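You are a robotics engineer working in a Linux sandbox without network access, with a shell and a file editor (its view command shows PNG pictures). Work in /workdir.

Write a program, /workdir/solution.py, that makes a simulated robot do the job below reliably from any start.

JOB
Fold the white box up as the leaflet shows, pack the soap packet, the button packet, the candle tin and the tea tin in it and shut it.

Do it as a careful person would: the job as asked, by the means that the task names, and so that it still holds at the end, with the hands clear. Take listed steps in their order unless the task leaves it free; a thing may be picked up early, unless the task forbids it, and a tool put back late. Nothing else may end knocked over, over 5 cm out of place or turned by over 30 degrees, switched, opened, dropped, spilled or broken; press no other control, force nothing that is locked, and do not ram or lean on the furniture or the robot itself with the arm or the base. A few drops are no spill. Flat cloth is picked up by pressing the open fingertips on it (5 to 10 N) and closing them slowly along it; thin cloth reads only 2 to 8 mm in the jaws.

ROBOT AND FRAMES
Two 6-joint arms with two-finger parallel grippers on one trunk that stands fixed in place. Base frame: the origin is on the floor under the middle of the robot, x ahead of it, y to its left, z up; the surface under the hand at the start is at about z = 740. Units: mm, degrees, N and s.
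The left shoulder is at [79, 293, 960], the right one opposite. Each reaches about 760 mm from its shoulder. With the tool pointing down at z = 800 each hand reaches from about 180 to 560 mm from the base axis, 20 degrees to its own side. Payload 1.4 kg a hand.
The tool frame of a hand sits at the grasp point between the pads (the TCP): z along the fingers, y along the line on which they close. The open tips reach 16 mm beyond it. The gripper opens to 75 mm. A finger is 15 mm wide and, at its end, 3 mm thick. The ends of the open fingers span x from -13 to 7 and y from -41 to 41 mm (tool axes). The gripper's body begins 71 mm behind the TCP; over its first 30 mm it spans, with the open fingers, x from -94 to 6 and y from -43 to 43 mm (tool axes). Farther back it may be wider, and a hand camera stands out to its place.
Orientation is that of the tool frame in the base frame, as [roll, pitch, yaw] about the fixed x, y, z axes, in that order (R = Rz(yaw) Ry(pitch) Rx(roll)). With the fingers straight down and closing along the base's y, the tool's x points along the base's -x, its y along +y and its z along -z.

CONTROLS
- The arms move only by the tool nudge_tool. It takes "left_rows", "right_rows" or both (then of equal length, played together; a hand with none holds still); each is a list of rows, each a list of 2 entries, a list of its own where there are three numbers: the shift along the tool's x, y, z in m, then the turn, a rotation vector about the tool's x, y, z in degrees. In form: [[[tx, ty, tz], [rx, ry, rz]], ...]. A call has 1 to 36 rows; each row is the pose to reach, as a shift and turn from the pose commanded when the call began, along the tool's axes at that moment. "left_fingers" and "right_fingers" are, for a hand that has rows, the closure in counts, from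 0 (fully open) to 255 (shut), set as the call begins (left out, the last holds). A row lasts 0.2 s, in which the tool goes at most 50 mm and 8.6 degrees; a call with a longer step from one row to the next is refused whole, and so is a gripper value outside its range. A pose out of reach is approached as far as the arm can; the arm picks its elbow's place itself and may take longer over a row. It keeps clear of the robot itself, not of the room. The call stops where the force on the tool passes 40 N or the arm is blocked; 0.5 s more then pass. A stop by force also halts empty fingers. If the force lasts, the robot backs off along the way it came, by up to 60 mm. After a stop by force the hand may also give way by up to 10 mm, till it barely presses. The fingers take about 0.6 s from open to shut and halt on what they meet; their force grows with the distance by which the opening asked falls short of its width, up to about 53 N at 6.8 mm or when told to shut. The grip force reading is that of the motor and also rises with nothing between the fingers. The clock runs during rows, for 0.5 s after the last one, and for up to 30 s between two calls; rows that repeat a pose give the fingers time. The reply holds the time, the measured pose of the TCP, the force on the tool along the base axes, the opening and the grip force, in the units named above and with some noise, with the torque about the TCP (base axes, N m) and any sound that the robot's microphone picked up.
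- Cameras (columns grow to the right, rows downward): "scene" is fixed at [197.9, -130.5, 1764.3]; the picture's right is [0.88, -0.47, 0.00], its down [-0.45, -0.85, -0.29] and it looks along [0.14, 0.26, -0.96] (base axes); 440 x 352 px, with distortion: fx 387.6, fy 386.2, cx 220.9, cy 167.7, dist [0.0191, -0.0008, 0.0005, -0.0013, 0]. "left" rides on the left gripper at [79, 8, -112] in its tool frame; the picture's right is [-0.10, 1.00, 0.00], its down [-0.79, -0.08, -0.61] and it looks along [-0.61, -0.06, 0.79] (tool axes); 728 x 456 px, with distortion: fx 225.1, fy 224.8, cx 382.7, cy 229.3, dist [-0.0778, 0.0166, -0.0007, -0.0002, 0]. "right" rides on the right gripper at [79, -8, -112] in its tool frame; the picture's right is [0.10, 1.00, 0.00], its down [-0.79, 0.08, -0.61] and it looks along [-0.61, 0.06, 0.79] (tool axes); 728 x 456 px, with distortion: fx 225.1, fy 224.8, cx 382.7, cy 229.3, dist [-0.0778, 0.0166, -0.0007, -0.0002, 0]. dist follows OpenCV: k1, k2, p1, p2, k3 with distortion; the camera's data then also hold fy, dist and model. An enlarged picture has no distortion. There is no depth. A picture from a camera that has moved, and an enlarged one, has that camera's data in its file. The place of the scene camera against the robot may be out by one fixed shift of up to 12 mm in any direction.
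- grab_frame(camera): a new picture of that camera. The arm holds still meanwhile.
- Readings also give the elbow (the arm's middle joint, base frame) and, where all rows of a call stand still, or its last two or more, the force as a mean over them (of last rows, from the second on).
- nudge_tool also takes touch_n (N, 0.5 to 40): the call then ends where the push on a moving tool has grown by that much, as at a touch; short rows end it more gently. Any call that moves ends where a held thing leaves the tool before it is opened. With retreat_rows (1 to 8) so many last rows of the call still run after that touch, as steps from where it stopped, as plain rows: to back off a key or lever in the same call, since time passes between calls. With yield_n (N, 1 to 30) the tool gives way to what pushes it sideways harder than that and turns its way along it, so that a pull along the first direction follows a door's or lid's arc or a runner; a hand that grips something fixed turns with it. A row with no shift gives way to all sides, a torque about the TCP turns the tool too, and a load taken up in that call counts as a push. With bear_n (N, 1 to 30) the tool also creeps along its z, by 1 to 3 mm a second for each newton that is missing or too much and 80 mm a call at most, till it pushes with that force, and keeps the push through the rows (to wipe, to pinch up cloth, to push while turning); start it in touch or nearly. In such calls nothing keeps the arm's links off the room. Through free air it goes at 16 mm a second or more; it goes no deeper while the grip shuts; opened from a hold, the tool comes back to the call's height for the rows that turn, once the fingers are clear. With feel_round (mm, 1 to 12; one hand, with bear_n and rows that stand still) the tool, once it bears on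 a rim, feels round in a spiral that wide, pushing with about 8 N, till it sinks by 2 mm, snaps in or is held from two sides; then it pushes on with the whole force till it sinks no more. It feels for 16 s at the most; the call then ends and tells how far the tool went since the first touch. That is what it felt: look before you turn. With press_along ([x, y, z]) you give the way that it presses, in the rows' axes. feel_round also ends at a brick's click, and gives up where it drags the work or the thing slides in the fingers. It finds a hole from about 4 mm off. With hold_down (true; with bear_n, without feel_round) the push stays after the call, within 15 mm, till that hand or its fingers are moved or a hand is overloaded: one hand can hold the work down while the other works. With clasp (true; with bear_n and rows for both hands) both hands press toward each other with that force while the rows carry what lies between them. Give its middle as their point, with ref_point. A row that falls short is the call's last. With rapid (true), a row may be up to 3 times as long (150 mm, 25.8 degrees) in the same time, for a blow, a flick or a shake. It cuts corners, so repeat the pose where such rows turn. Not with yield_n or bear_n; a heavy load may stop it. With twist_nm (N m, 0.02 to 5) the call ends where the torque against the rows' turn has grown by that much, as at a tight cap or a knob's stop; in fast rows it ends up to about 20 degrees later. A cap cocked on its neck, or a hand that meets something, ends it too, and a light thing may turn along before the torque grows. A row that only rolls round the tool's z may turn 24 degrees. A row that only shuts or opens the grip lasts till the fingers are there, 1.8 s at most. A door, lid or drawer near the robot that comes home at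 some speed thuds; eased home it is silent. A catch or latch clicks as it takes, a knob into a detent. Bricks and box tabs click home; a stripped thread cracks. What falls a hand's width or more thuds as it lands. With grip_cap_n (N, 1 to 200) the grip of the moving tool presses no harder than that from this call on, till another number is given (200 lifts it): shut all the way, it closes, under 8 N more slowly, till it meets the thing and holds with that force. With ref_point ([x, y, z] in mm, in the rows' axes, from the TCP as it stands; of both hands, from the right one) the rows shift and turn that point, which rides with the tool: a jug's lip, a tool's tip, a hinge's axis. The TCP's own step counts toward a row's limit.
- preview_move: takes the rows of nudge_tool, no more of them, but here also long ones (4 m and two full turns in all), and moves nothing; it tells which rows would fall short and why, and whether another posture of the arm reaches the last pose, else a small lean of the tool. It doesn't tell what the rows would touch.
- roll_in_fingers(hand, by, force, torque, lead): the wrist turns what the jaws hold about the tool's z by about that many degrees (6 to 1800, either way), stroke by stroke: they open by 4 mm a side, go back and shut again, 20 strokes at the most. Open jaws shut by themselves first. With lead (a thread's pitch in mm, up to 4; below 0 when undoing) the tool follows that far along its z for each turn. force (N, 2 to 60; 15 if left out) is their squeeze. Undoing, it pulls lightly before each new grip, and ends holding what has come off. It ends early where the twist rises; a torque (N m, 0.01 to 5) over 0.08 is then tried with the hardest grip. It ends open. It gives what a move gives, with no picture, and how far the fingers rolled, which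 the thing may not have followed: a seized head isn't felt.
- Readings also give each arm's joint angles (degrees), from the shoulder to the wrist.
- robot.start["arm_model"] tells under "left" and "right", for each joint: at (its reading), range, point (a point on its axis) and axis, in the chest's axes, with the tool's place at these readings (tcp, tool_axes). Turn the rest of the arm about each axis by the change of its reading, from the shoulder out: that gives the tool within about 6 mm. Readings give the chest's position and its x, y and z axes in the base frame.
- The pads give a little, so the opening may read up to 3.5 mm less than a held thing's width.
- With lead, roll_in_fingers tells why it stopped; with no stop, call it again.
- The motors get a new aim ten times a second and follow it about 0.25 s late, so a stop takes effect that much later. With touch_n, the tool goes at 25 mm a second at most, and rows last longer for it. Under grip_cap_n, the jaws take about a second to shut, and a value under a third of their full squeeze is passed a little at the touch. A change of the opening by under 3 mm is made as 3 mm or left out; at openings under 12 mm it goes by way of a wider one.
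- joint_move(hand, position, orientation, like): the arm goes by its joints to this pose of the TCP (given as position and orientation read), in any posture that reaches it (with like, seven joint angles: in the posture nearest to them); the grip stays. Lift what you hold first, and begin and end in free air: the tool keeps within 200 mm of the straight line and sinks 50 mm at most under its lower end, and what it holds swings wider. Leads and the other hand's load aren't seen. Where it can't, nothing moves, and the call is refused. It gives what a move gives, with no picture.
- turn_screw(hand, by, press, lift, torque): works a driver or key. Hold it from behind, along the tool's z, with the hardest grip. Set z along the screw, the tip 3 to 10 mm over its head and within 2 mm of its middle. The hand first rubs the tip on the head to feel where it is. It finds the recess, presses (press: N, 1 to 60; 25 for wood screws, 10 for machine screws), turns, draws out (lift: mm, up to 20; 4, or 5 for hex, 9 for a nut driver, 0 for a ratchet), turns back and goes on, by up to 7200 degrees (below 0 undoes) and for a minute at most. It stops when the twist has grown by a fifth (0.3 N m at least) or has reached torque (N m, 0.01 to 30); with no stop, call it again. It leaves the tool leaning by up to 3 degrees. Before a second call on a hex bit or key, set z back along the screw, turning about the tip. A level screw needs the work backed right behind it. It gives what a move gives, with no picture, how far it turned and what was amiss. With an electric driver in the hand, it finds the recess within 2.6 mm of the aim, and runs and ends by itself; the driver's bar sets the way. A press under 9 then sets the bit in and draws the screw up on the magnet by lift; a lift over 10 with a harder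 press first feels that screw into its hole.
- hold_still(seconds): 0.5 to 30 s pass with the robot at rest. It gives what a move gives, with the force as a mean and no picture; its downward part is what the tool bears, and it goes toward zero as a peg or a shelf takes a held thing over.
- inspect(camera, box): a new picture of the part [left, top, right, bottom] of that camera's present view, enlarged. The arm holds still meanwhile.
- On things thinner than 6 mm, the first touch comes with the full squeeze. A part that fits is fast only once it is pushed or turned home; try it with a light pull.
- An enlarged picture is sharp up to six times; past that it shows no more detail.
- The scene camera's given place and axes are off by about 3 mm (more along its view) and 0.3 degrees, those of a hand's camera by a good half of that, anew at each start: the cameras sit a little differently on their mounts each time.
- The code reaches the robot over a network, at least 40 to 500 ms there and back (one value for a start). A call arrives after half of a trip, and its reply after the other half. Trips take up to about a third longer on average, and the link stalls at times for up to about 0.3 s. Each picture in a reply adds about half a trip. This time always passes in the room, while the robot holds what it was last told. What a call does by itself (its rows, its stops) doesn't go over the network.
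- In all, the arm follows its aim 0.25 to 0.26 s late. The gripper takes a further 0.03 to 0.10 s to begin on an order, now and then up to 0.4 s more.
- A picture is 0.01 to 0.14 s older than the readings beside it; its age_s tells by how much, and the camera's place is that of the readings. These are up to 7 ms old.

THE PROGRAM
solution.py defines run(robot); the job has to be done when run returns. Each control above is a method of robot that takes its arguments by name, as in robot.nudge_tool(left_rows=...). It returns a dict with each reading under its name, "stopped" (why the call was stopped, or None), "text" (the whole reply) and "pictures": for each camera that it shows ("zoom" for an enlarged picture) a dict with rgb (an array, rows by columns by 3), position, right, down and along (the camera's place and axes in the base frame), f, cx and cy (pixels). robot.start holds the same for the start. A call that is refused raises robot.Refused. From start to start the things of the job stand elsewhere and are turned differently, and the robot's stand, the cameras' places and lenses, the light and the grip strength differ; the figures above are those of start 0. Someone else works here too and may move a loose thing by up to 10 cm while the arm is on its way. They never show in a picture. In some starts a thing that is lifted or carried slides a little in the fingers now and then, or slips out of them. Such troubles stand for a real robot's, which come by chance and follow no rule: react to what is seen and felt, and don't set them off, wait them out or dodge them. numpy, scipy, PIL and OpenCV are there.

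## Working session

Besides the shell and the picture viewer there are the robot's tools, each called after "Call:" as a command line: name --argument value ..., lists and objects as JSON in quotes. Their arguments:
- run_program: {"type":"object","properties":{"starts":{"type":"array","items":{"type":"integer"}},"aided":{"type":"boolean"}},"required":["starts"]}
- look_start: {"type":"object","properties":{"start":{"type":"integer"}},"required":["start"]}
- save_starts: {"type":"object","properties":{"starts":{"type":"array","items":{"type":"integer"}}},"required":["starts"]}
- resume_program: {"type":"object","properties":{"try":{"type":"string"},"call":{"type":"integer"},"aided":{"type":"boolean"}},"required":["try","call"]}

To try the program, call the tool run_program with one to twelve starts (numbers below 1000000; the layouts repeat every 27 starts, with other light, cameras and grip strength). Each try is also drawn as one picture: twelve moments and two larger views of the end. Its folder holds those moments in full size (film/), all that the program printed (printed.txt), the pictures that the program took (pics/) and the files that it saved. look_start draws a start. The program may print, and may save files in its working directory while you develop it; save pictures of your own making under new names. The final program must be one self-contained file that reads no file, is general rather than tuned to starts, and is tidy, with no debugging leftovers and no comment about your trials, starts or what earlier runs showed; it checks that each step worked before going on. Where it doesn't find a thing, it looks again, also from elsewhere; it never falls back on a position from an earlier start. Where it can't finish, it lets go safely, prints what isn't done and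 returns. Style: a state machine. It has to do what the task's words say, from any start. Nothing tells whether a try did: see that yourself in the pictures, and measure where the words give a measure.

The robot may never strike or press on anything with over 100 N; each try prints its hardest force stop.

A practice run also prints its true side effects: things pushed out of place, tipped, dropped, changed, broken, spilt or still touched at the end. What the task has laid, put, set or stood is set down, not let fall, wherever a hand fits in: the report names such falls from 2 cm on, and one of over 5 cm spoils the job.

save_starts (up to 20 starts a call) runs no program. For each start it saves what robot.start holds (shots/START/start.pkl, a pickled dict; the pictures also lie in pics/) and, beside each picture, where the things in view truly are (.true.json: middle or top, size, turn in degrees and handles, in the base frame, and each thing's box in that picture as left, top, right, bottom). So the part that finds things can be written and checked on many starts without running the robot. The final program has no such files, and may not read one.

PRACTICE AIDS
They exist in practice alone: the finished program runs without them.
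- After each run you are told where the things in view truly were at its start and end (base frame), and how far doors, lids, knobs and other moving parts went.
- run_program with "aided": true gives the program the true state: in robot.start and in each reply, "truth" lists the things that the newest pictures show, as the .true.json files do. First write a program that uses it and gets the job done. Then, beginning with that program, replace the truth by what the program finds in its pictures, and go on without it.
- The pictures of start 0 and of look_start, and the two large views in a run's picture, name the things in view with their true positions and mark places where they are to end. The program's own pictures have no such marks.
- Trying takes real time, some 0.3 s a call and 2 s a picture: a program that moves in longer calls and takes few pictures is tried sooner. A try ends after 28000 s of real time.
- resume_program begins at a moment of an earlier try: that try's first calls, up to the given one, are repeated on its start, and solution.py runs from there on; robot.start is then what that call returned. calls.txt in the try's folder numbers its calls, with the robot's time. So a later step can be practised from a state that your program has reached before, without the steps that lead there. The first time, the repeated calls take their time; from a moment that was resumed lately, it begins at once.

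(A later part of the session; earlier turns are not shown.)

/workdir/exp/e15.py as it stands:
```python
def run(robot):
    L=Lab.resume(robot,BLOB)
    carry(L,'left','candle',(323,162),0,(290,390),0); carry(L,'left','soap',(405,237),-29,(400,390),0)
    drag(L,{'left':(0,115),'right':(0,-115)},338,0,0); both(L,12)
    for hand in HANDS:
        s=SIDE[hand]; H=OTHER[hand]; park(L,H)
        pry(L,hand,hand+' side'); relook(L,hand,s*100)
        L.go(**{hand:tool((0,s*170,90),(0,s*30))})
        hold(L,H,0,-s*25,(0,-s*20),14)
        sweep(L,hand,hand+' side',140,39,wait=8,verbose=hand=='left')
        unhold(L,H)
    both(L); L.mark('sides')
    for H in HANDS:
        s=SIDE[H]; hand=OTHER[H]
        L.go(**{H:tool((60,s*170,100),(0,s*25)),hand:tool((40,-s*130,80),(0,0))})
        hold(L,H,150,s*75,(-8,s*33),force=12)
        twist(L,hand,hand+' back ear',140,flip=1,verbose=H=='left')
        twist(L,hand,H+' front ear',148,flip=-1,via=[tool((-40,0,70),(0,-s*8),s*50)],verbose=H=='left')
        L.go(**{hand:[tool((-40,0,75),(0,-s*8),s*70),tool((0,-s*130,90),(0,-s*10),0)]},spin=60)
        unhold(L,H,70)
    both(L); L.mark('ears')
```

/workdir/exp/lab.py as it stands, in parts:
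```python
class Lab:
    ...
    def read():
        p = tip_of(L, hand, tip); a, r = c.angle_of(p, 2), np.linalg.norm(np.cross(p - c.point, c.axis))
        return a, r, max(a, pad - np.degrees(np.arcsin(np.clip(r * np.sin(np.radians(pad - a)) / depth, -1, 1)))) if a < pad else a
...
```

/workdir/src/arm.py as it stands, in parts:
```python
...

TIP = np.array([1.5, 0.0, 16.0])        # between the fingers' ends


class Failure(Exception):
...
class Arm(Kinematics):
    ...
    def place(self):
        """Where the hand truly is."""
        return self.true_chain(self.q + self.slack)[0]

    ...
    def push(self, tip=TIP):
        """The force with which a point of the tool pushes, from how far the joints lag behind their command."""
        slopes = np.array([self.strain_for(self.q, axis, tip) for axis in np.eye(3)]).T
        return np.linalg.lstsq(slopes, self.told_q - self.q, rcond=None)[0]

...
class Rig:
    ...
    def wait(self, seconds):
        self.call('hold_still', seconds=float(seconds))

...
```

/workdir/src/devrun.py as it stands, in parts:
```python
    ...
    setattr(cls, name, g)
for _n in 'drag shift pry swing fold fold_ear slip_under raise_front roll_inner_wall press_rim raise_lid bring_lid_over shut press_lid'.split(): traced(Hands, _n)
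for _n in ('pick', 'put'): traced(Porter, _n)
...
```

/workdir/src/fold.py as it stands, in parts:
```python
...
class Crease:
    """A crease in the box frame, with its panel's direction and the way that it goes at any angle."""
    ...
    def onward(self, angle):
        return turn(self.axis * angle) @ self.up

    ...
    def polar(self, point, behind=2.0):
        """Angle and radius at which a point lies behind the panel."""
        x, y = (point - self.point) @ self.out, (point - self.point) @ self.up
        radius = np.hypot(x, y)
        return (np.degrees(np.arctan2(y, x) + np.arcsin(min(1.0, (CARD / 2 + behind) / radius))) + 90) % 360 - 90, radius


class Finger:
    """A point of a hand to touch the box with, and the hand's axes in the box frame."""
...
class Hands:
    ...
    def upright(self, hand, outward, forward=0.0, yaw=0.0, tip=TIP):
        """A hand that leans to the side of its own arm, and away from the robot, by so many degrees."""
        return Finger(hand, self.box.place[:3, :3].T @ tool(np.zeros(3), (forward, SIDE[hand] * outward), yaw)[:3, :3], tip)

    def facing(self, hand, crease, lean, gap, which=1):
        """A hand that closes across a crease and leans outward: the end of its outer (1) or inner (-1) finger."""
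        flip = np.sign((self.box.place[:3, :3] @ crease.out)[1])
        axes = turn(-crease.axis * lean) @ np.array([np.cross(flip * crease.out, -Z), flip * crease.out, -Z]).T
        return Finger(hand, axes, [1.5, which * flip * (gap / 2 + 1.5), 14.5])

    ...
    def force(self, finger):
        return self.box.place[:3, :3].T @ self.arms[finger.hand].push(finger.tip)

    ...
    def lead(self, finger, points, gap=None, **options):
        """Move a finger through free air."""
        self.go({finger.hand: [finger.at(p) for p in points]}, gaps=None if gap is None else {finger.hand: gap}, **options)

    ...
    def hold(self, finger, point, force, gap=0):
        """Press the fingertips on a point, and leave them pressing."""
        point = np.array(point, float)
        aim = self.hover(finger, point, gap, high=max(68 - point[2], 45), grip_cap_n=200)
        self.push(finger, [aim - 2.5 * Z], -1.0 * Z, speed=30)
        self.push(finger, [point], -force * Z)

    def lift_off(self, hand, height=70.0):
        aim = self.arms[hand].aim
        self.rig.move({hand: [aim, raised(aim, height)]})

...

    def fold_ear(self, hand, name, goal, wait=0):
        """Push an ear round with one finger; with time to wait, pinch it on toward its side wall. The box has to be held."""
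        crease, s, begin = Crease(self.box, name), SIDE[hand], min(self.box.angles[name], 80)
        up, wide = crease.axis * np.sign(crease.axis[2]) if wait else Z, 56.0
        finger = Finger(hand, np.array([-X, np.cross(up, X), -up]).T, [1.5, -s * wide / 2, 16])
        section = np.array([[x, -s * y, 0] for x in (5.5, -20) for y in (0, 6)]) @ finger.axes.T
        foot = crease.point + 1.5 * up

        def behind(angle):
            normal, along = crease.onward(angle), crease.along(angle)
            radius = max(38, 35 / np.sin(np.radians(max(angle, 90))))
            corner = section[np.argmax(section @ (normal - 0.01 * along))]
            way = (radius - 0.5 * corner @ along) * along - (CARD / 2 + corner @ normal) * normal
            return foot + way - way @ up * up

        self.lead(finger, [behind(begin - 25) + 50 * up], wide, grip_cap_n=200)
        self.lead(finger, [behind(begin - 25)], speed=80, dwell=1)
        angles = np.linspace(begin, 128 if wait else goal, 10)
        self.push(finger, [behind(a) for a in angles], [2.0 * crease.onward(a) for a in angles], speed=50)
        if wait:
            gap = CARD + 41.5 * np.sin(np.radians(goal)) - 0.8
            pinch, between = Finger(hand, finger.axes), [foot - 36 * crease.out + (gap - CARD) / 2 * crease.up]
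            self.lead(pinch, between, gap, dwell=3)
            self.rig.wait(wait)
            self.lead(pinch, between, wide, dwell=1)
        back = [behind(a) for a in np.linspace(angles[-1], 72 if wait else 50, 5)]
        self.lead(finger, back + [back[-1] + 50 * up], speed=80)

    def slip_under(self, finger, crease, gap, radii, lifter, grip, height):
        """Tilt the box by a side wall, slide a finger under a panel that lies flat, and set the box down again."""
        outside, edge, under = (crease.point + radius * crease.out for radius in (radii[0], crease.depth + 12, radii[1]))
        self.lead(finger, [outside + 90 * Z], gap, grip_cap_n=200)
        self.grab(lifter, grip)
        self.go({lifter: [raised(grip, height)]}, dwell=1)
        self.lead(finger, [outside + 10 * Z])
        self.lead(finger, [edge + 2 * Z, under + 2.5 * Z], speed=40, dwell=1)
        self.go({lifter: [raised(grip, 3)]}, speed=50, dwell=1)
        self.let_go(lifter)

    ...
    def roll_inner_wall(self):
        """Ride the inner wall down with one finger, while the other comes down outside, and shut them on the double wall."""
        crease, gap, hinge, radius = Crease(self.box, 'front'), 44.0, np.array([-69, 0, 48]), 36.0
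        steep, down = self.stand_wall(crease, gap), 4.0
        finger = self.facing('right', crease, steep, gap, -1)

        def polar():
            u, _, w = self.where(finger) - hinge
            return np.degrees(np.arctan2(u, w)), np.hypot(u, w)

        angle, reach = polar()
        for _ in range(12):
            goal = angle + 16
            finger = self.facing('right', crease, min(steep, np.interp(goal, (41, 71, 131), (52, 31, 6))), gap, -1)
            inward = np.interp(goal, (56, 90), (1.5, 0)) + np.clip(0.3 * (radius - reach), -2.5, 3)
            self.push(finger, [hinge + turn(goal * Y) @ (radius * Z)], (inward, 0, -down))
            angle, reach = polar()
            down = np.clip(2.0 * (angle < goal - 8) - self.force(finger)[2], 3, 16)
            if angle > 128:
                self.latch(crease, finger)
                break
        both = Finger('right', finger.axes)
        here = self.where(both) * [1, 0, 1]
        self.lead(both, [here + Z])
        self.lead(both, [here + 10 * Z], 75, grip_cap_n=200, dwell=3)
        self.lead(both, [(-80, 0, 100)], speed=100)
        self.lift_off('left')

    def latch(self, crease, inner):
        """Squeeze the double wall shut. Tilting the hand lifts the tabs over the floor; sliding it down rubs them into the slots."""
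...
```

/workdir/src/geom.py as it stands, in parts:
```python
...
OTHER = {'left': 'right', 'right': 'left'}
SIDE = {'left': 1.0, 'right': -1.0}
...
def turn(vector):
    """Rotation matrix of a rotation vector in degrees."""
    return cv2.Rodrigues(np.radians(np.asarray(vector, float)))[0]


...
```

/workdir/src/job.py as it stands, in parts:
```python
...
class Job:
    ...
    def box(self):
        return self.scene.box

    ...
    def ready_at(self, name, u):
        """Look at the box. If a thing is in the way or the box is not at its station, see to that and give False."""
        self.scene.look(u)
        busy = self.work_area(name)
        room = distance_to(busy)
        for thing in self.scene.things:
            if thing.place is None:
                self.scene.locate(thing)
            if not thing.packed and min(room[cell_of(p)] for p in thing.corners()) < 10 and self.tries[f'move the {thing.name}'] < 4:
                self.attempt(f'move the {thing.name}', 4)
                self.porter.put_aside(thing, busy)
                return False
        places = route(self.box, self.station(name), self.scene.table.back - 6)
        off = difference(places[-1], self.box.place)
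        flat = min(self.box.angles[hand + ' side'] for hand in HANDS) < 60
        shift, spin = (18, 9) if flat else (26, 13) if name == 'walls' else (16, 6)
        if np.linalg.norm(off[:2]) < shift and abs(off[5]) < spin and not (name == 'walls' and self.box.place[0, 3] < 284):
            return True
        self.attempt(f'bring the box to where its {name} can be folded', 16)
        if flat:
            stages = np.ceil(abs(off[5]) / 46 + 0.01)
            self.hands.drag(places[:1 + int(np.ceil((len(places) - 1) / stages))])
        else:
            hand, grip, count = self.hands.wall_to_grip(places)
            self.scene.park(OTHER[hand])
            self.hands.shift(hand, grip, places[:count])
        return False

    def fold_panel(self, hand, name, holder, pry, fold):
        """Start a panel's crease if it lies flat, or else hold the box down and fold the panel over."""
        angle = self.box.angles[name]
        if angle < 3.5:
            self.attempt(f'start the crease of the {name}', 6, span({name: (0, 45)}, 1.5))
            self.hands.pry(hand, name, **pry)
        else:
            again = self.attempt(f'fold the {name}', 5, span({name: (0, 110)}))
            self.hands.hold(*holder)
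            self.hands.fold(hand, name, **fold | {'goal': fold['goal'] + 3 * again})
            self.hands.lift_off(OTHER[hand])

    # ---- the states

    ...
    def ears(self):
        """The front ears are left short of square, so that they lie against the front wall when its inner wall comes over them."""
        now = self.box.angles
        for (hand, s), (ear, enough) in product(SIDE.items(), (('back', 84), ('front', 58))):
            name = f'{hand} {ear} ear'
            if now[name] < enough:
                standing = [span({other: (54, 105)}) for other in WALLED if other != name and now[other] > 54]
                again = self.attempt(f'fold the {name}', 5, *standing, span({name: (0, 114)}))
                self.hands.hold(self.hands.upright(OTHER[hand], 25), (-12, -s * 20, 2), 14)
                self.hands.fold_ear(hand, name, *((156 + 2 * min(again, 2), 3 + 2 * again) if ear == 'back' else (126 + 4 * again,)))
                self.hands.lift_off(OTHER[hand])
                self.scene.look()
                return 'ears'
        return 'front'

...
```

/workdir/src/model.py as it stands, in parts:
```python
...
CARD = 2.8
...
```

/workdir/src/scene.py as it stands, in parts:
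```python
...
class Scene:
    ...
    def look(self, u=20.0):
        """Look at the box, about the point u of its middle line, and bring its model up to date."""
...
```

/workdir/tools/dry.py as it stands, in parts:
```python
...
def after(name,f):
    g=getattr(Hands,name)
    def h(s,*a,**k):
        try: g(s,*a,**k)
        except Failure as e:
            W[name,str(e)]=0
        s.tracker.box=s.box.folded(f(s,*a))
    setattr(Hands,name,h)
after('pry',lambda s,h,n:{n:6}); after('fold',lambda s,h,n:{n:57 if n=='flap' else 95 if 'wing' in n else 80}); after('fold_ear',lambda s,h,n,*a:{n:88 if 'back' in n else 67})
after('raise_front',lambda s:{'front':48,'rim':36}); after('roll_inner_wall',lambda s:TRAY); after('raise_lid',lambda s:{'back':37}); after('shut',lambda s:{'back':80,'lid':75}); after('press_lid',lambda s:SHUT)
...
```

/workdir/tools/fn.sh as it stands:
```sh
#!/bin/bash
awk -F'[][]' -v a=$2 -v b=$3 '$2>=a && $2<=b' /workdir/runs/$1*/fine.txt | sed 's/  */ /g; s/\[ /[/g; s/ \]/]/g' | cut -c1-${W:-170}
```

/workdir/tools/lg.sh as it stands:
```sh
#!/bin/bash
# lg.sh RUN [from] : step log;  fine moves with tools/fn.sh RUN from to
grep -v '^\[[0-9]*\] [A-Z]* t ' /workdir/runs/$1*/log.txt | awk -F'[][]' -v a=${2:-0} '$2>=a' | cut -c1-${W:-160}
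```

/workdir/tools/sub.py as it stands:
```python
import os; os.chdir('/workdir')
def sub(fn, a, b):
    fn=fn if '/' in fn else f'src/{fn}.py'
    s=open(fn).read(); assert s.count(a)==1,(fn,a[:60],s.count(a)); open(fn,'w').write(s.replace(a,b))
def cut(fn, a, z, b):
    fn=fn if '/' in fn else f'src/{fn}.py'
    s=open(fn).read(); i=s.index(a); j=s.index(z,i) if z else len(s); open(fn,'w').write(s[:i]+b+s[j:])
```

```bash
cd /workdir && tools/fn.sh 062_start41 248 299 | grep -v '| r' | cut -c1-120; echo; tools/fn.sh 062_start41 467 540 | grep -v '| l' | cut -c1-130
```

```text
[253] go (368, 8, -6) | l [-94.1 155.3 76.] F [0.2 -0.2 -0.7] g56 
[255] go (368, 8, -6) | l [-93.7 153.7 28.4] F [-0.1 -0.1 -2.2] g56 
[257] go (368, 8, -6) LFE=64 LS=92 | l [-92.5 91.9 31.] F [4.5 -3.4 -5.4] g55 
[259] go (368, 8, -6) LFE=33 LS=80 | l [-108.9 114.9 72.5] F [-0.1 -0.5 1.9] g56 
[273] go (369, 8, -6) | l [-114.5 132.7 76.9] F [0.2 -0.1 -0.9] g56 
[275] go (369, 8, -6) | l [-113.3 131.3 27.2] F [-0.1 0.1 -0.8] g56 
[277] go (369, 8, -6) LFE=94 LS=92 | l [-82.4 73.8 31.] F [4.4 -0.7 -3.9] g56 
[279] go (369, 8, -6) LFE=49 LS=80 | l [-111.6 109. 74.5] F [0.3 0.4 1.2] g56 
[293] go (369, 8, -6) | l [-113.8 124.2 75.4] F [0.2 0. 0.2] g56 
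[295] go (369, 8, -6) | l [-113.3 122.6 29.4] F [-0.1 -0. -2.6] g56 
[297] go (369, 8, -6) LFE=137 LS=87 | l [-43.4 63.7 26.2] F [0.3 0.5 -0.3] g56 
[299] go (369, 8, -6) LFE=71 LS=79 | l [-111.3 108.7 72.7] F [0.4 0.5 2.4] g56 

[469] go (347, 4, 90) | r [-174.2 -1.2 107.3] F [0.3 0.1 -0.8] g44 
[477] go (347, 4, 90) | r [-154.2 -2.2 62.6] F [0.9 0.2 -1.9] g44 
[479] go (347, 4, 90) inner=4 rim=37 front=93 LS=75 RFE=103 LFE=103 RS=75 | r [-39.7 -0.9 77.] F [1.7 0.1 -1.5] g44 
[481] go (347, 4, 90) rim=47 inner=8 RFE=107 LS=77 LFE=106 RS=77 | r [-38.7 -1.1 66.] F [0.5 0.1 -4.5] g44 
[483] go (347, 4, 90) rim=54 inner=10 RFE=110 LS=79 LFE=110 RS=79 | r [-35.9 -1.5 61.4] F [2.5 -0.1 -6.8] g44 
[485] go (347, 4, 90) rim=60 inner=12 RFE=111 LS=81 LFE=111 RS=81 | r [-35.1 -1.3 57.3] F [2.5 -0.3 -9.8] g44 
[487] go (347, 4, 90) rim=64 inner=15 RFE=112 LS=82 LFE=112 RS=82 | r [-35.4 -1.1 53.3] F [2.5 -0.1 -14.9] g45 
[489] go (347, 4, 90) rim=65 inner=18 LS=84 RS=84 | r [-35.1 -1.5 50.6] F [2.6 -0.3 -19.8] g45 
[491] go (347, 4, 90) rim=67 inner=20 front=92 LS=85 RS=85 | r [-35.4 -1.4 48.9] F [2.6 -0.3 -20.3] g45 
[493] go (347, 4, 90) rim=78 LS=90 RS=91 | r [-35.2 -1.2 43.5] F [1.5 -0.2 -18.5] g45 
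[495] go (347, 4, 90) rim=80 | r [-35.2 -1.4 42.7] F [1.8 -0.3 -20.2] g45 
[497] go (347, 4, 90) rim=81 LS=92 RS=92 | r [-35.3 -1.3 42.1] F [1.9 -0.4 -20.2] g45 
[499] go (347, 4, 90) RFE=112 LFE=111 | r [-35.4 -1.3 42.] F [1.8 -0.3 -20.3] g45 
[501] go (347, 4, 90) | r [-35.4 -1.3 41.9] F [1.7 -0.3 -20.3] g45 
[503] go (347, 4, 90) | r [-35.4 -1.3 41.8] F [1.7 -0.3 -20.3] g45 
[505] go (347, 4, 90) rim=82 inner=16 front=90 RFE=104 LFE=90 RS=90 | r [-56.3 -1.8 39.7] F [-0.4 -0.4 -2.1] g44 
[507] go (347, 4, 90) rim=71 inner=14 RFE=96 LS=88 RS=86 | r [-58.5 -0.5 44.9] F [-0.2 -0.4 -0.6] g75 
[509] go (347, 4, 90) inner=9 rim=46 LS=80 front=53 LFE=80 RFE=78 RS=78 | r [-78.3 2.5 96.3] F [-0.9 -0.6 1.6] g75 
[517] go (347, 4, 90) | r [-155.8 -1.7 117.] F [0.4 0. -1.1] g44 
[525] go (348, 3, 90) | r [-135.2 -4. 71.7] F [0.9 0.1 -1.8] g44 
[527] go (348, 3, 90) inner=10 rim=54 front=83 LS=78 RFE=96 LFE=93 RS=75 | r [-36.5 0.4 74.3] F [1.5 0.1 -1.7] g44 
[529] go (348, 3, 90) inner=15 rim=67 front=78 LS=80 LFE=91 RS=78 | r [-37.9 -0.4 64.5] F [0.6 0.1 -5.6] g44 
[531] go (348, 3, 90) inner=16 rim=72 front=82 RFE=103 LFE=97 LS=83 RS=82 | r [-33.6 -0.5 57.4] F [1.1 -0.2 -6.5] g44 
[533] go (348, 3, 90) rim=86 inner=18 RFE=101 LFE=94 LS=89 RS=90 | r [-32.9 -0.5 45.9] F [-0.7 -0.1 -6.] g44 
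[535] go (348, 3, 90) rim=90 inner=21 front=83 RFE=95 LFE=90 LS=90 RS=92 | r [-32.1 -0.6 40.7] F [-0.3 -0.2 -7.5] g44 
[537] go (348, 3, 90) front=87 inner=49 RFE=90 RS=89 | r [-38.5 -1. 23.6] F [-1.8 0. -6.3] g44 
[539] go (348, 3, 90) front=88 inner=51 rim=97 | r [-40.2 -0.7 14.5] F [-2.2 -0.2 -4.7] g44 
```

```bash
cd /workdir && tools/fn.sh 062_start36 321 365 | cut -c1-120; tools/fn.sh 062_start36 256 275 | grep -v '| r' | cut -c1-120; grep -n "twist" exp/e1[0-9].py exp/e2[0-2].py exp/lab.py 2>/dev/null | head -5
```

```text
[329] go (296, 19, -1) | r [83.3 -161.3 68.8] F [0.3 0. -1.4] g56 
[331] go (296, 19, -1) | r [87.6 -154.7 19.9] F [-0.1 0.1 -1.6] g56 
[333] go (290, 23, -4) RBE=32 LBE=90 RS=94 | r [78.9 -85.1 29.2] F [-6.4 3.4 -0.3] g55 
[335] go (289, 24, -4) RBE=29 | r [61.2 -104. 27.1] F [-4.4 2.9 0.3] g18 
[338] go (289, 24, -4) RS=96 back=-1 | r [60.6 -120.4 26.9] F [-4.3 6.2 -1.9] g55 
[340] go (289, 24, -4) RBE=12 back=0 RS=80 | r [84.1 -106.1 72.2] F [0. 0.2 1.4] g56 
[354] go (289, 24, -4) LBE=89 | r [84.4 -159.1 68.5] F [0.4 0. -1.1] g56 
[356] go (289, 24, -4) | r [88.1 -151.7 20.1] F [-0. 0.1 -1.5] g56 
[358] go (289, 24, -4) RBE=147 RS=78 | r [32.8 -75.1 27.3] F [-0.4 -0.4 0.6] g56 
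[360] go (289, 24, -4) RBE=162 RS=76 | r [30.7 -96.3 24.6] F [-0.1 -0.2 1.3] g17 
[363] go (289, 24, -4) RBE=142 | r [29.7 -95.8 24.6] F [-0.1 -0.3 1.5] g56 
[365] go (289, 24, -4) RBE=95 RS=73 | r [81.6 -105.1 70.2] F [-0.1 -0.8 3.] g56 
[264] go (295, 16, -1) | l [84. 164.2 68.2] F [0.3 -0.3 -1.5] g56 
[266] go (295, 16, -1) | l [89.7 157.6 20.5] F [0.1 -0.6 -2.6] g56 
[268] go (295, 16, -1) LBE=144 LS=77 | l [34.7 73.8 28.3] F [-0.3 0.1 -0.1] g56 
[270] go (295, 16, -1) LBE=159 | l [31.9 95. 25.9] F [-0.1 -0.1 0.5] g19 
[273] go (295, 16, -1) LBE=140 | l [31.8 95.1 26.2] F [-0.1 -0.1 0.4] g56 
[275] go (295, 16, -1) LBE=92 LS=75 | l [82.7 106.7 72.] F [-0. 0.4 1.7] g56 
exp/e14.py:15:        twist(L,hand,hand+' back ear',140,flip=1)
exp/e14.py:16:        twist(L,hand,H+' front ear',148,flip=-1,via=[tool((-40,0,70),(0,-s*8),s*50)])
exp/e15.py:17:        twist(L,hand,hand+' back ear',140,flip=1,verbose=H=='left')
exp/e15.py:18:        twist(L,hand,H+' front ear',148,flip=-1,via=[tool((-40,0,70),(0,-s*8),s*50)],verbose=H=='left')
exp/e16.py:7:        twist(L,hand,hand+' back ear',143,flip=1,verbose=False)
```

```bash
cd /workdir && grep -n -A32 "^def twist" exp/*.py | cut -d- -f3- | cut -c1-190 | head -45; sed -n 10,22p exp/e15.py | cut -c1-200
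```

```text
exp/lab.py:150:def twist(L, hand, name, goal, first=None, flip=1, r=38, low=30, verbose=True, via=[]):
    a = L.rig.arms[hand]; parent = PANELS[name][0]; t0 = L.tr.box.angles[name]; L.tips[hand] = TIP
    first = t0 if first is None else max(first, t0)
    def P(t, lean, up=0, at=None):
        c = Crease(L.tr.box.folded({parent: lean}), name); z = c.axis * -np.sign(c.axis[2]); x = -flip * c.along(t)
        R = np.array([x, np.cross(z, x), z]).T
        p = c.point + r * c.along(t if at is None else at) + z * (23.5 - low) + up * Z
        return pose(p - R @ TIP, R)
    s0 = L.tr.box.angles[parent]; s1 = 86
    L.go(**{hand: via + [P(first, s1, 36, t0 - 8), P(first, s1, 0, t0 - 8)]}, gaps={hand: 50}, speed=100, spin=60, dwell=1); L.say(name + ' over', [hand])
    L.go(**{hand: [P(first, s1, 0, t0), P(first, s1)]}, gaps={hand: 0}, grip_cap_n=30, speed=20, dwell=4); L.say(f'  gripped {a.gap}', [hand])
    ths = np.linspace(first, goal, 13)[1:]
    for ts in ths.reshape(3, 4) if verbose else [ths]:
        L.go(**{hand: [P(t, s1) for t in ts]}, spin=40, dwell=1); L.say(f'  {ts[-1]:.0f} gap {a.gap}', [hand])
    rest = 0.6 * (goal - 11)
    L.go(**{hand: [P(t, s1) for t in np.linspace(goal, rest + 10, 5)[1:]]}, spin=50, dwell=1)
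    L.go(**{hand: P(rest + 10, s1)}, gaps={hand: 30}, dwell=2)
    L.go(**{hand: P(rest + 10, s1, 40)}); L.say(name + ' rests', [])

def drag(L, spots, x, y, heading, force=5.0, leans=None):
    goal = pose([x, y, 740], turn([0, 0, heading])); start = L.tr.box.place
    T = {h: upright(L, (*p, 0), (leans or {}).get(h, (0, SIDE[h] * 15))) for h, p in spots.items()}
    L.go(**{h: [pose(62 * Z) @ t, pose(10 * Z) @ t] for h, t in T.items()}, gaps=dict.fromkeys(T, 0))
    L.go(**T, speed=30, pushes={h: ((0, 0, -1.0), TIP) for h in T}, dwell=1)
    L.go(**T, speed=30, pushes={h: ((0, 0, -force), TIP) for h in T}, dwell=1); pass
    paths, pushes = {}, {}
    for h, p in spots.items():
        R = (start @ T[h])[:3, :3]; pts = np.array([apply(blend(start, goal, t), [*p, 0]) for t in np.linspace(0, 1, 10)])
        paths[h] = [pose(q - R @ TIP, R) for q in pts]
        pushes[h] = ([0.4 * force * unit(d) - force * Z for d in np.gradient(pts, axis=0)], TIP)
    L.rig.move(paths, speed=50, pushes=pushes, dwell=1); L.tr.box = Box(goal, L.tr.box.angles)
    more = {h: pose(np.r_[(L.rig.arms[h].aim - L.rig.arms[h].place)[:2, 3], 0]) @ paths[h][-1] for h in T}
    L.rig.move(more, speed=50, pushes={h: (pushes[h][0][-1], TIP) for h in T}, dwell=1); L.say('dragged', [])
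        sweep(L,hand,hand+' side',140,39,wait=8,verbose=hand=='left')
        unhold(L,H)
    both(L); L.mark('sides')
    for H in HANDS:
        s=SIDE[H]; hand=OTHER[H]
        L.go(**{H:tool((60,s*170,100),(0,s*25)),hand:tool((40,-s*130,80),(0,0))})
        hold(L,H,150,s*75,(-8,s*33),force=12)
        twist(L,hand,hand+' back ear',140,flip=1,verbose=H=='left')
        twist(L,hand,H+' front ear',148,flip=-1,via=[tool((-40,0,70),(0,-s*8),s*50)],verbose=H=='left')
        L.go(**{hand:[tool((-40,0,75),(0,-s*8),s*70),tool((0,-s*130,90),(0,-s*10),0)]},spin=60)
        unhold(L,H,70)
    both(L); L.mark('ears')
```

```bash
cd /workdir && cat > /tmp/e4.py <<'EOF'
exec(open('/workdir/tools/sub.py').read())
cut('fold', "    def fold_ear(", "    def slip_under(", '''    def round_ear(self, finger, name, thickness, radius, goal):
        """Push an ear round with a finger that reaches so far to each side of its tip; gives the way back out."""
        crease, begin, up = Crease(self.box, name), min(self.box.angles[name], 80), -finger.axes[:, 2]
        section = np.array([[x, y, 0] for x in (5.5, -20) for y in thickness]) @ finger.axes.T

        def behind(angle, clear=0.0):
            normal, along = crease.onward(angle), crease.along(angle)
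            corner = section[np.argmax(section @ (normal - 0.01 * along))]
            reach = max(radius, 35 / np.sin(np.radians(max(angle, 90)))) - 0.5 * corner @ along
            point = crease.point + 1.5 * up + reach * along - (CARD / 2 + corner @ normal + clear) * normal
            return point + max(NEAREST - self.box.point(*point)[0], 0) * self.box.place[0, :3]

        self.lead(finger, [behind(begin, 16) + 50 * up], 2 * abs(finger.tip[1]), grip_cap_n=200)
        self.lead(finger, [behind(begin, 16)], speed=80, dwell=1)
        angles = np.linspace(begin, goal, 10)
        self.push(finger, [behind(a) for a in angles], [2.0 * crease.onward(a) for a in angles], speed=50)
        way = [behind(a) for a in np.linspace(goal, 68, 5)]
        return way + [behind(68, 8), behind(68, 8) + 50 * up]

    def fold_front_ear(self, hand, name, goal):
        """Fold a front ear in with the shut fingers, their sloping edge turned away from its crease. The box has to be held."""
        up = np.sign(Crease(self.box, name).axis[2]) * Crease(self.box, name).axis
        finger = Finger(hand, np.array([SIDE[hand] * np.cross(up, X), SIDE[hand] * X, -up]).T)
        self.lead(finger, self.round_ear(finger, name, (-6, 6), 35, goal), speed=80)

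    def fold_back_ear(self, hand, name, goal, wait):
        """Push a back ear round with one finger, then pinch it toward its side wall. The box has to be held."""
        crease, s, wide = Crease(self.box, name), SIDE[hand], 56.0
        up, gap = np.sign(crease.axis[2]) * crease.axis, CARD + 41.5 * np.sin(np.radians(goal)) - 0.8
        finger = Finger(hand, np.array([-X, np.cross(up, X), -up]).T, [1.5, -s * wide / 2, 16])
        way_out = self.round_ear(finger, name, (0, -6 * s), 42, 128)
        pinch, between = Finger(hand, finger.axes), [crease.point + 1.5 * up - 36 * crease.out + (gap - CARD) / 2 * crease.up]
        self.lead(pinch, between, gap, dwell=3)
        self.rig.wait(wait)
        self.lead(pinch, between, wide, dwell=1)
        self.lead(finger, way_out, speed=80)

''')
sub('arm', "TIP = np.array([1.5, 0.0, 16.0])        # between the fingers' ends\n", "TIP = np.array([1.5, 0.0, 16.0])        # between the fingers' ends\nNEAREST = 186.0                         # the least x at which the fingers keep clear of the robot's body\n")
cut('fold', "        angle, reach = polar()\n        for _ in range(12):", "        both = Finger('right', finger.axes)", '''        angle, reach = polar()
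        for _ in range(18):
            goal = angle + 16
            if down > 12:
                # The ears are caught under the inner wall. They slip back when it is eased and the front wall leans out.
                hinge[0], down = -77, 2.0
                angle, reach = polar()
                goal = angle - 16
            finger = self.facing('right', crease, min(steep, np.interp(goal, (41, 71, 131), (52, 31, 6))), gap, -1)
            inward = np.interp(goal, (56, 90), (1.5, 0)) + np.clip(0.3 * (radius - reach), -2.5, 0)
            self.push(finger, [hinge + turn(goal * Y) @ (radius * Z)], (inward, 0, -down))
            angle, reach = polar()
            down = max(2.0 * (angle < goal - 8) - self.force(finger)[2], 3)
            if angle > 126:
                self.latch(crease, finger)
                break
''')
cut('job', "                self.hands.hold(self.hands.upright(OTHER[hand], 25), (-12, -s * 20, 2), 14)", "                self.hands.lift_off(OTHER[hand])\n                self.scene.look()\n                return 'ears'", '''                if ear == 'back':
                    self.hands.hold(self.hands.upright(OTHER[hand], 25), (-12, -s * 20, 2), 14)
                    self.hands.fold_back_ear(hand, name, 156 + 2 * min(again, 2), 3 + 2 * again)
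                else:
                    self.hands.hold(self.hands.upright(OTHER[hand], 30), (24, s * 2, 2), 14)
                    self.hands.fold_front_ear(hand, name, 134 + 3 * min(again, 2))
''')
sub('job', "('front', 58)", "('front', 62)")
sub('job', " and not (name == 'walls' and self.box.place[0, 3] < 284)", " and not (name == 'walls' and self.box.place[0, 3] < 284)")
sub('devrun', "fold fold_ear slip_under", "fold fold_front_ear fold_back_ear slip_under")
sub('tools/dry.py', "after('fold_ear',lambda s,h,n,*a:{n:88 if 'back' in n else 67})", "after('fold_back_ear',lambda s,h,n,*a:{n:88}); after('fold_front_ear',lambda s,h,n,*a:{n:70})")
EOF
python3 /tmp/e4.py;  python3 tools/dry.py 5:100 9:105 14:280 2>&1 | tail -30;  tools/lg.sh 062_start39 1150 | cut -c1-150 | head -50
```

```text
5:100 E0 82.0 739s 3 [1, 1, 1, 1]
     ears/fold_front_ear/round_ear left body -1
     ears/fold_front_ear/round_ear hands 12
     ears/fold_front_ear hands 12
     ears/fold_front_ear/round_ear right body -1
     shut/shut hands 2
9:105 E0 122.0 728s 2 [1, 1, 1, 1]
     ears/fold_front_ear/round_ear hands 12
     ears/fold_front_ear hands 12
     shut/shut hands 2
14:280 E0 257.0 745s 3 [1, 1, 1, 1]
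     ears/fold_front_ear/round_ear hands 12
     ears/fold_front_ear hands 12
     pack/pack_one/put/fly left room 2
     shut/shut hands 1
[1157]   pick tea tin right  (334,-61,90) 
[1171]   put   (334,-61,90) 
[1175]     look 0.70 (326,-62,89) err(-8,-1,-1) rim=90/86
[1191]     bring_lid_over  59.8 (334,-61,90) back=91 lid=55
[1223]   shut   (334,-63,89) back=75 flap=61 lid=58 RBE=89
[1227]     look 0.74 (326,-65,88) err(-8,-1,-1) rim=90/86 back=50/50 lid=45/44 flap=61/61
[1243]     bring_lid_over  60.8 (334,-64,89) back=83 lid=65
[1275]   shut   (327,-99,90) back=67 flap=63 lid=52
[1279]     look 0.40 (321,-58,88) err(-6,42,-1) rim=90/86 back=72 lid=36/45 flap=55/63
[1279]     lookF 0.65 (319,-100,88) err(-8,-0,-1) rim=90/86 back=50 lid=45/45 flap=63/63 RW=91/87
[1283]     look 0.50 (320,-60,88) err(-7,40,-1) rim=90/86 back=90/51 lid=12/45 flap=88/63 RW=93/87
[1283]     lookF 0.65 (319,-100,89) err(-8,-0,-0) rim=90/86 back=51/51 lid=44/45 flap=64/63 RW=91/87
[1299]     bring_lid_over  60.6 (327,-99,89) back=83 lid=65
[1331]   shut   (321,-130,89) back=67 flap=65 lid=52
[1335]     look 0.62 (312,-124,88) err(-9,7,-1) rim=91/86 back=56/51 lid=42/45 flap=67/65 RW=91/87
[1335]     lookF 0.63 (312,-132,88) err(-9,-1,-1) rim=90/86 back=51/51 lid=46/45 flap=65/65 RW=91/87
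[1339]     look 0.53 (313,-90,89) err(-8,41,-0) rim=91/86 back=84 lid=20/45 flap=82/65 RW=92/87
[1339]     lookF 0.68 (312,-131,89) err(-9,-0,-0) rim=91/86 back=52 lid=44/45 flap=65/65 RW=91/87
[1355]     bring_lid_over  59.8 (321,-131,89) back=83 lid=65
[1387]   shut   (315,-158,89) back=68 flap=68 lid=53
[1391]     look 0.60 (306,-152,88) err(-9,6,-1) rim=91/86 back=56/51 lid=42/45 flap=70/68 RW=92/87
[1391]     lookF 0.63 (306,-160,88) err(-9,-2,-1) rim=91/86 back=51/51 lid=46/45 flap=68/68
[1395]     look 0.44 (306,-117,89) err(-9,41,-0) rim=91/86 back=85 lid=21/45 flap=80/68 RW=91/87
[1395]     lookF 0.64 (305,-160,88) err(-10,-2,-1) rim=91/86 back=51 lid=45/45 flap=68/68 RW=91/87
[1411]     bring_lid_over  59.7 (315,-158,89) back=83 lid=65
[1443]   shut   (314,-169,88) back=72 flap=71 lid=56
[1447]     look 0.65 (303,-172,86) err(-11,-3,-2) rim=91/86 back=45/51 lid=48/45 flap=79/71 RW=91/87
[1447]     lookF 0.63 (303,-172,86) err(-11,-3,-2) rim=91/86 back=47/51 lid=48/45 flap=72/71 RW=91/87
[1451]     look 0.66 (304,-170,87) err(-10,-1,-1) rim=91/86 back=51 lid=45/45 flap=72/71 RW=92/87
[1451] FAILURE could not shut the box in 5 tries
```

```bash
cd /workdir && tools/fn.sh 062_start39 1175 1275 | cut -c1-175; echo;  grep -n "bring_lid_over\|  shut \|press_lid" runs/062_start3[245]/log.txt | cut -c6-140
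```

```text
[1177] go (334, -61, 90) | l [301.7 1.8 189.1] F [-0.9 -0.2 -0.2] g0 
[1179] go (334, -61, 90) | r [-64.3 -0.8 60.2] F [0.6 -0.2 -0.1] g0 
[1181] go (334, -61, 90) | r [-64.6 1.1 49.4] F [0.9 -0.2 -1.6] g0 
[1183] go (334, -61, 90) | r [-66.2 1.9 46.3] F [-0.2 -0.1 -10.7] g0 
[1185] go (334, -61, 90) | l [214.7 0.7 47.3] F [-0.6 -0.2 0.3] g0 
[1187] go (334, -61, 90) lid=5 | l [75.3 1.8 154.4] F [-2. -0.3 -1.] g0 
[1189] go (334, -61, 90) lid=54 back=91 | l [-15.5 0.3 107.1] F [-0.9 0.2 -1.8] g0 
[1191] go (334, -61, 90) | r [-111.7 2.2 149.2] F [-2. -0.1 1.4] g0 
[1193] go (334, -61, 90) | r [-38.9 -39.5 120.] F [0.2 -0. -0.4] g75 
[1195] go (334, -61, 90) lid=56 flap=68 | r [-33.7 -40.3 103.1] F [1. -0.2 -3.3] g75 
[1197] go (334, -61, 90) | l [88.3 -40.5 38.8] F [-0.8 -0.4 -0.5] g0 
[1199] go (334, -61, 90) | l [73.9 -41. 38.1] F [-1.5 -0.4 -0.9] g0 
[1201] go (334, -61, 90) flap=81 lid=58 | l [71.6 -40.9 38.4] F [-0.9 -0.2 -0.4] g0 | r [-65.9 -40.9 85.5] F [0.9 -0. -2.9] g75 
[1203] go (334, -61, 90) flap=87 lid=61 | l [72.1 -40. 37.4] F [-1.2 -0.1 -0.3] g0 | r [-63.9 -41.3 76.4] F [1.6 0. -3.2] g75 
[1205] go (334, -61, 90) flap=96 lid=63 | l [71.7 -39.9 37.2] F [-1.7 -0.1 -0.1] g0 | r [-58.9 -41.1 70.4] F [2.2 0.1 -2.5] g75 
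[1207] go (334, -61, 90) flap=102 | l [71.6 -39.4 36.8] F [-1.8 0.1 0.1] g0 | r [-54.4 -41.5 69.6] F [2.6 0.2 -1.8] g75 
[1209] go (334, -61, 90) lid=64 | l [71.5 -39.4 37.] F [-1.7 0. 0.1] g0 | r [-54.4 -41.3 66.9] F [2.8 0.1 -2.1] g75 
[1211] go (334, -61, 90) flap=104 lid=67 | l [71.5 -39.4 37.] F [-1.8 0. 0.1] g0 | r [-54.1 -41.3 59.5] F [2.8 0. -2.9] g75 
[1213] go (334, -61, 90) lid=68 | l [71.5 -39.5 36.9] F [-2.1 0. 0.1] g0 | r [19.7 -40.2 68.4] F [3.8 0.1 -4.2] g75 
[1215] go (334, -61, 90) back=89 lid=76 flap=102 | l [71.9 -39.7 36.4] F [-2.3 0.1 0.1] g0 | r [20.1 -40.7 60.7] F [3. 0.2 -6.2] g75 
[1217] go (334, -61, 90) lid=80 flap=100 | l [71.8 -39.8 36.6] F [-1.4 -0.1 0.1] g0 | r [19. -40.5 57.3] F [0.5 -0.3 -7.7] g75 
[1219] go (334, -61, 90) | l [71.1 -39.9 36.6] F [0.3 0.1 0.1] g0 | r [17.9 -40.2 56.4] F [-1.2 -0.5 -9.5] g75 
[1221] go (334, -61, 90) flap=96 | l [71.4 -39.8 36.1] F [0.4 0.1 0.2] g0 | r [-20.6 -40.9 59.5] F [-1.5 -0.4 -1.2] g75 
[1223] go (334, -63, 89) flap=61 lid=58 back=75 RBE=89 | l [131. -39.6 71.] F [1.8 0.1 1.4] g0 | r [-28.3 -37.3 122.4] F [-0.8 -0.3 2.3] g75 
[1229] go (334, -64, 89) lid=44 | l [299.8 1. 189.7] F [-0.4 -0. 0.2] g0 
[1231] go (334, -64, 89) LBE=89 back=50 | r [-63.3 -0.2 62.8] F [0.6 0. -0.6] g0 
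[1233] go (334, -64, 89) | r [-66.2 0.8 49.2] F [1.2 -0.1 -1.5] g0 
[1235] go (334, -64, 89) | r [-67.8 1.3 46.] F [1.1 -0.4 -11.3] g0 
[1237] go (334, -64, 89) | l [131.7 -0.9 137.1] F [-2.6 -0.5 -1.6] g0 
[1239] go (334, -64, 89) lid=59 back=77 | l [1.3 1.8 122.1] F [-2.2 -0.3 -0.8] g0 
[1241] go (334, -64, 89) lid=65 back=83 | l [-15.2 1.6 104.4] F [-1.2 -0.3 -1.4] g0 
[1243] go (334, -64, 89) | r [-112.1 0.9 146.9] F [-2.8 0. 2.2] g0 
[1245] go (334, -64, 89) | r [-39.1 -37.4 114.7] F [0. -0.1 -0.4] g75 
[1247] go (334, -64, 89) | r [-31.4 -40.3 95.1] F [0.2 0. -1.6] g75 
[1249] go (334, -64, 89) back=81 lid=62 | l [89.5 -38.4 36.4] F [0.3 0.4 0.1] g0 
[1251] go (333, -66, 88) | l [75.2 -38.9 36.9] F [-0.4 0.5 -0.4] g0 
[1253] go (333, -67, 88) back=80 lid=60 | l [75.3 -38.9 36.8] F [-1.1 0.4 -0.5] g0 | r [-61.7 -40.1 86.4] F [-0.2 0.1 -1.1] g75 
[1255] go (333, -67, 88) | l [74.5 -40.6 35.7] F [-0.5 0.3 -0.1] g0 | r [-58.4 -42.7 80.1] F [-0.3 0.2 -2.7] g75 
[1257] go (333, -67, 88) flap=63 lid=61 | l [74.3 -40.5 35.6] F [-0.3 0.4 -0.1] g0 | r [-56.3 -42.1 77.3] F [-0.1 0.1 -4.9] g75 
[1259] go (334, -67, 88) flap=64 | l [74.3 -40.5 35.4] F [-0.2 0.5 0.1] g0 | r [-55.7 -42.1 76.5] F [0.4 -0.1 -7.6] g75 
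[1261] go (334, -67, 88) flap=66 | l [74.3 -40.5 35.3] F [-0.3 0.5 0.1] g0 | r [-54.5 -42.2 75.6] F [0.6 -0.2 -9.4] g75 
[1263] go (334, -67, 88) flap=81 | l [74.6 -40.5 34.9] F [-0.5 0.4 0.1] g0 | r [-47.8 -42. 67.5] F [-0.6 -0.6 -9.2] g75 
[1265] go (334, -67, 88) flap=82 | l [74.7 -40.5 34.2] F [-0.4 0.4 0.2] g0 | r [25.7 -40. 82.] F [2. -0.5 -16.2] g75 
[1267] go (334, -67, 88) flap=94 | l [75.5 -40.2 34.] F [-1. 0.2 -0.] g0 | r [34.2 -40.4 78.2] F [0.3 -1.1 -18.5] g75 
[1269] go (334, -67, 88) back=77 lid=60 flap=107 | l [75.9 -40.1 33.8] F [-1.6 -0.2 -0.1] g0 | r [42.9 -40.8 73.2] F [-2.7 -1.6 -17.1] g75 
[1271] go (334, -67, 88) flap=109 | l [75.9 -40.2 33.8] F [-1.4 -0.2 -0.1] g0 | r [43.8 -41. 72.7] F [-3.4 -1.8 -17.4] g75 
[1273] go (334, -67, 88) | l [75.9 -40.2 33.8] F [-1.4 -0.2 -0.1] g0 | r [5.2 -41.7 71.7] F [-5.8 -1.7 -5.2] g75 
[1275] go (327, -99, 90) flap=63 lid=52 back=67 | l [131.1 -39.4 72.5] F [1.7 0.4 1.2] g0 | r [-27.9 -35.9 122.4] F [-1. -0.5 2.3] g75 

062_start32/log.txt:155:[1211]     bring_lid_over  59.0 (324,-57,89) back=90 lid=54
062_start32/log.txt:156:[1243]   shut   (323,-55,89) back=86 flap=92 lid=83 RBE=90
062_start32/log.txt:159:[1258]   press_lid   (323,-55,89) flap=87 lid=93
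062_start34/log.txt:149:[1132]     bring_lid_over  59.5 (313,-64,89) back=91 lid=55
062_start34/log.txt:150:[1164]   shut   (313,-65,89) back=87 flap=92 lid=84 RBE=90
062_start34/log.txt:153:[1179]   press_lid   (313,-65,89) flap=87 lid=93
062_start35/log.txt:147:[1131]     bring_lid_over  60.6 (341,-57,90) back=90 lid=56
062_start35/log.txt:148:[1163]   shut   (341,-57,90) back=86 flap=92 lid=83 RBE=90
062_start35/log.txt:151:[1178]   press_lid   (341,-57,90) flap=87 lid=92
```

```bash
cd /workdir && tools/fn.sh 062_start34 1134 1179 | sed 's/| l [^|]*//' | cut -c1-130;  for s in 32 34 35 39 41; do grep -h "swing\|fold .* wing\|fold left flap\|raise_lid" runs/062_start$s/log.txt | grep "W=\|flap" | grep -o '[LR]W=[0-9]*\|flap=[0-9]*' | tr '\n' ' '; echo; done
```

```text
[1134] go (313, -64, 89) | r [-36.4 -38.4 119.9] F [-0.1 0. -0.3] g75 
[1136] go (313, -64, 89) lid=58 flap=70 | r [-32. -41.4 99.9] F [0.3 -0. -1.7] g75 
[1138] go (313, -64, 89) 
[1140] go (313, -64, 89) 
[1142] go (313, -64, 89) flap=80 | r [-65.5 -41.6 86.5] F [0.6 0.1 -1.6] g75 
[1144] go (313, -64, 89) flap=88 lid=61 | r [-62.3 -41.5 77.8] F [1.2 0.1 -2.3] g75 
[1146] go (313, -64, 89) flap=96 lid=64 | r [-58.4 -41.6 70.2] F [1.6 0.1 -1.5] g75 
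[1148] go (313, -64, 89) flap=102 | r [-54.1 -41.5 70.1] F [2. 0.2 -0.9] g75 
[1150] go (313, -64, 89) | r [-53.9 -41.5 68.5] F [2.1 0. -1.8] g75 
[1152] go (313, -64, 89) flap=104 lid=68 | r [-53.8 -41.2 59.1] F [2.1 -0. -2.3] g75 
[1154] go (313, -64, 89) lid=70 | r [19.5 -39.8 69.2] F [3.1 0. -4.3] g75 
[1156] go (313, -64, 89) back=89 lid=80 flap=100 | r [19.4 -41. 60.4] F [2.3 0.1 -6.4] g75 
[1158] go (313, -64, 89) back=88 lid=83 flap=97 | r [19. -41.3 58.] F [0.4 -0.3 -8.1] g75 
[1160] go (313, -64, 89) back=87 lid=85 flap=96 | r [19.1 -41.3 57.2] F [-1.1 -0.5 -10.] g75 
[1162] go (313, -65, 89) flap=92 | r [-19. -41.2 58.2] F [-1.7 -0.7 -0.7] g75 
[1164] go (313, -65, 89) RBE=90 | r [-28.6 -37.4 122.6] F [-0.5 -0.6 1.9] g75 
[1172] go (313, -65, 89) lid=86 | r [-50.9 -2.7 64.7] F [0.3 0. -2.6] g26 
[1174] go (313, -65, 89) flap=87 lid=92 | r [-51.6 -1.6 50.1] F [0.1 0.4 -2.3] g26 
[1176] go (313, -65, 89) | r [-52.5 -2.2 49.8] F [0.2 0.3 -12.8] g26 
[1179] lift (313, -65, 89) | r [-51.9 -0.4 115.7] F [-0.1 -0.1 2.] g26 
LW=151 LW=89 RW=153 RW=90 RW=156 RW=93 flap=101 flap=55 flap=52 
LW=156 LW=92 RW=155 RW=91 flap=105 flap=61 flap=58 
LW=148 LW=87 RW=152 RW=90 flap=102 flap=52 flap=49 
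LW=151 LW=88 RW=148 RW=87 flap=102 flap=56 flap=54 
LW=155 LW=91 RW=147 RW=86 flap=104 flap=60 flap=57 
```

```bash
cd /workdir && ls runs/062_start39/pics | tail -32 | grep png | tr '\n' ' '; ls runs/062_start39/film; cat tools/mont.py | head -20; cat tools/show.py | head
```

```text
742_left.png 743_right.png 802_left.png 803_right.png 825_left.png 826_right.png 889_left.png 890_right.png 893_left.png 894_right.png 914_left.png 915_right.png 936_left.png 937_right.png 985_left.png 986_right.png 00_0s.png
01_50s.png
02_85s.png
03_139s.png
04_220s.png
05_341s.png
06_471s.png
07_645s.png
08_798s.png
09_982s.png
10_1146s.png
11_1351s.png
import sys,cv2,numpy as np,glob
# usage: mont.py cols scale files...
cols=int(sys.argv[1]); sc=float(sys.argv[2]); fs=sys.argv[3:]
ims=[]
for f in fs:
    im=cv2.imread(f).astype(np.float32); im=np.clip(255*(im/np.percentile(im,99.5))**0.7,0,255).astype(np.uint8)
    im=cv2.resize(im,None,fx=sc,fy=sc,interpolation=cv2.INTER_AREA if sc<1 else cv2.INTER_CUBIC)
    cv2.putText(im,f.split('/')[-1][:-4],(3,14),0,0.5,(0,255,255),1); ims.append(im)
h=max(i.shape[0] for i in ims); w=max(i.shape[1] for i in ims)
out=np.zeros((h*((len(ims)+cols-1)//cols),w*cols,3),np.uint8)
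for k,i in enumerate(ims): out[k//cols*h:k//cols*h+i.shape[0],k%cols*w:k%cols*w+i.shape[1]]=i
cv2.imwrite('/workdir/pics/m.png',out)
# show.py look.pkl ... : the views with the fitted (or TRUE=1: true) model
exec(open('/workdir/tools/dev.py').read())
ims=[]
for f in sys.argv[1:]:
    tr,V,ch,far,T=load(open(glob.glob(f)[0],'rb').read())
    if os.environ.get('TRUE'): tr.box=tr.box.folded(merged(T)); ch=[]
    print(round(tr.follow(V,ch,far),2),{abbr(k):round(v) for k,v in tr.box.angles.items() if abs(v)>2})
    ims+=[overlay(v,tr.box,1.4,(620,420)) for v in V]
sheet(ims,2)
```

```bash
cd /workdir && python3 tools/mont.py 2 1.0 runs/062_start39/pics/1226_left.png runs/062_start39/pics/1227_right.png 2>/dev/null || ls runs/062_start39/pics | grep '^12' | head; tools/fn.sh 062_start39 700 900 | grep "W=" | cut -c1-120 | tail -32
```

```text
1200_right.json
1200_right.png
1205_right.json
1205_right.png
1208_right.json
1208_right.png
1211_right.json
1211_right.png
121_left.json
121_left.png
[733] go (259, -1, 1) LW=94 | l [181.5 92. 29.5] F [0.1 -3.7 0.9] g35 
[735] go (259, -1, 1) LW=102 | l [181.1 88.4 29.1] F [0.1 -4.1 0.1] g35 
[737] go (259, -1, 1) LW=114 | l [181.8 81.6 29.1] F [-0.1 -3.7 -0.4] g35 
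[739] go (259, -1, 1) LW=124 | l [181.8 77. 26.1] F [0.1 -3.6 -1.7] g35 
[741] go (259, -1, 1) LW=138 | l [181.6 71.5 21.4] F [0.3 -3.4 -2.3] g35 
[743] go (259, -1, 1) LW=151 | l [181.8 68. 16.5] F [0.1 -2.9 -3.2] g34 
[746] go (259, -1, 1) LW=88 | l [181.4 102.2 86.] F [-0.1 0.7 1.5] g34 
[764] go (260, -1, 1) RW=28 | r [183.2 -50.4 -5.6] F [-0. 5.4 -19.8] g65 
[768] go (260, -1, 1) RW=10 | r [183. -65.9 -4.1] F [-0.4 0.5 -19.8] g74 
[786] go (260, -2, 1) RW=12 | r [183.9 -128.1 1.4] F [0.1 2. -0.5] g34 
[788] go (260, -2, 1) RW=18 | r [183.9 -125.2 5.3] F [-0.1 1.9 1.8] g34 
[790] go (260, -2, 1) RW=22 | r [183.9 -124.1 8.8] F [-0.1 1.7 2.] g34 
[792] go (260, -2, 1) RW=26 | r [184.4 -123.5 10.9] F [-0.2 1.9 2.3] g34 
[794] go (260, -2, 1) RW=27 | r [184.4 -122.7 11.8] F [-0.2 2.1 2.8] g34 
[796] go (260, -2, 1) RW=30 | r [184. -121.8 13.4] F [-0.2 2.6 3.1] g34 
[798] go (260, -2, 1) RW=34 | r [184.1 -120.4 16.2] F [-0.2 2. 4.] g34 
[800] go (260, -2, 1) RW=40 | r [184.2 -118.2 19.2] F [0. 2.7 3.7] g34 
[802] go (260, -2, 1) RW=48 | r [184.3 -114.8 23.3] F [0.1 3.2 3.2] g34 
[804] go (260, -2, 1) RW=52 | r [184.3 -112. 25.5] F [0. 3.6 2.7] g34 
[806] go (260, -2, 1) RW=57 | r [183.7 -109.7 26.9] F [-0. 3.8 2.4] g34 
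[808] go (260, -1, 1) RW=62 | r [183.8 -107.3 27.9] F [0. 3.8 1.9] g34 
[810] go (260, -1, 1) RW=68 | r [183.7 -104.4 29.4] F [0. 4.1 1.6] g34 
[812] go (260, -1, 1) RW=76 | r [183.7 -100.4 30.9] F [-0. 4.3 1.1] g34 
[814] go (260, -1, 1) RW=85 | r [183.8 -95.8 31.1] F [-0.1 4.1 0.5] g34 
[816] go (260, -1, 1) RW=94 | r [183.5 -91.2 31.2] F [-0.1 3.9 -0.1] g34 
[818] go (260, -1, 1) RW=101 | r [183.1 -87.6 30.6] F [-0.1 4.2 -0.9] g34 
[820] go (260, -1, 1) RW=110 | r [183.8 -82.8 29.8] F [-0.2 4.3 -1.6] g34 
[822] go (260, -1, 1) RW=118 | r [184. -78.8 27.8] F [-0.1 4.4 -2.7] g34 
[824] go (260, -1, 1) RW=131 | r [183.7 -73.2 24.1] F [-0.3 3.8 -3.] g34 
[826] go (260, -1, 1) RW=141 | r [183.6 -70. 19.7] F [-0.2 3.7 -4.2] g34 
[828] go (260, -1, 1) RW=148 | r [183.6 -67.3 16.7] F [-0.3 3.2 -4.4] g34 
[831] go (260, -1, 1) RW=87 | r [182. -102.5 87.4] F [0. -0.6 1.] g34 
```

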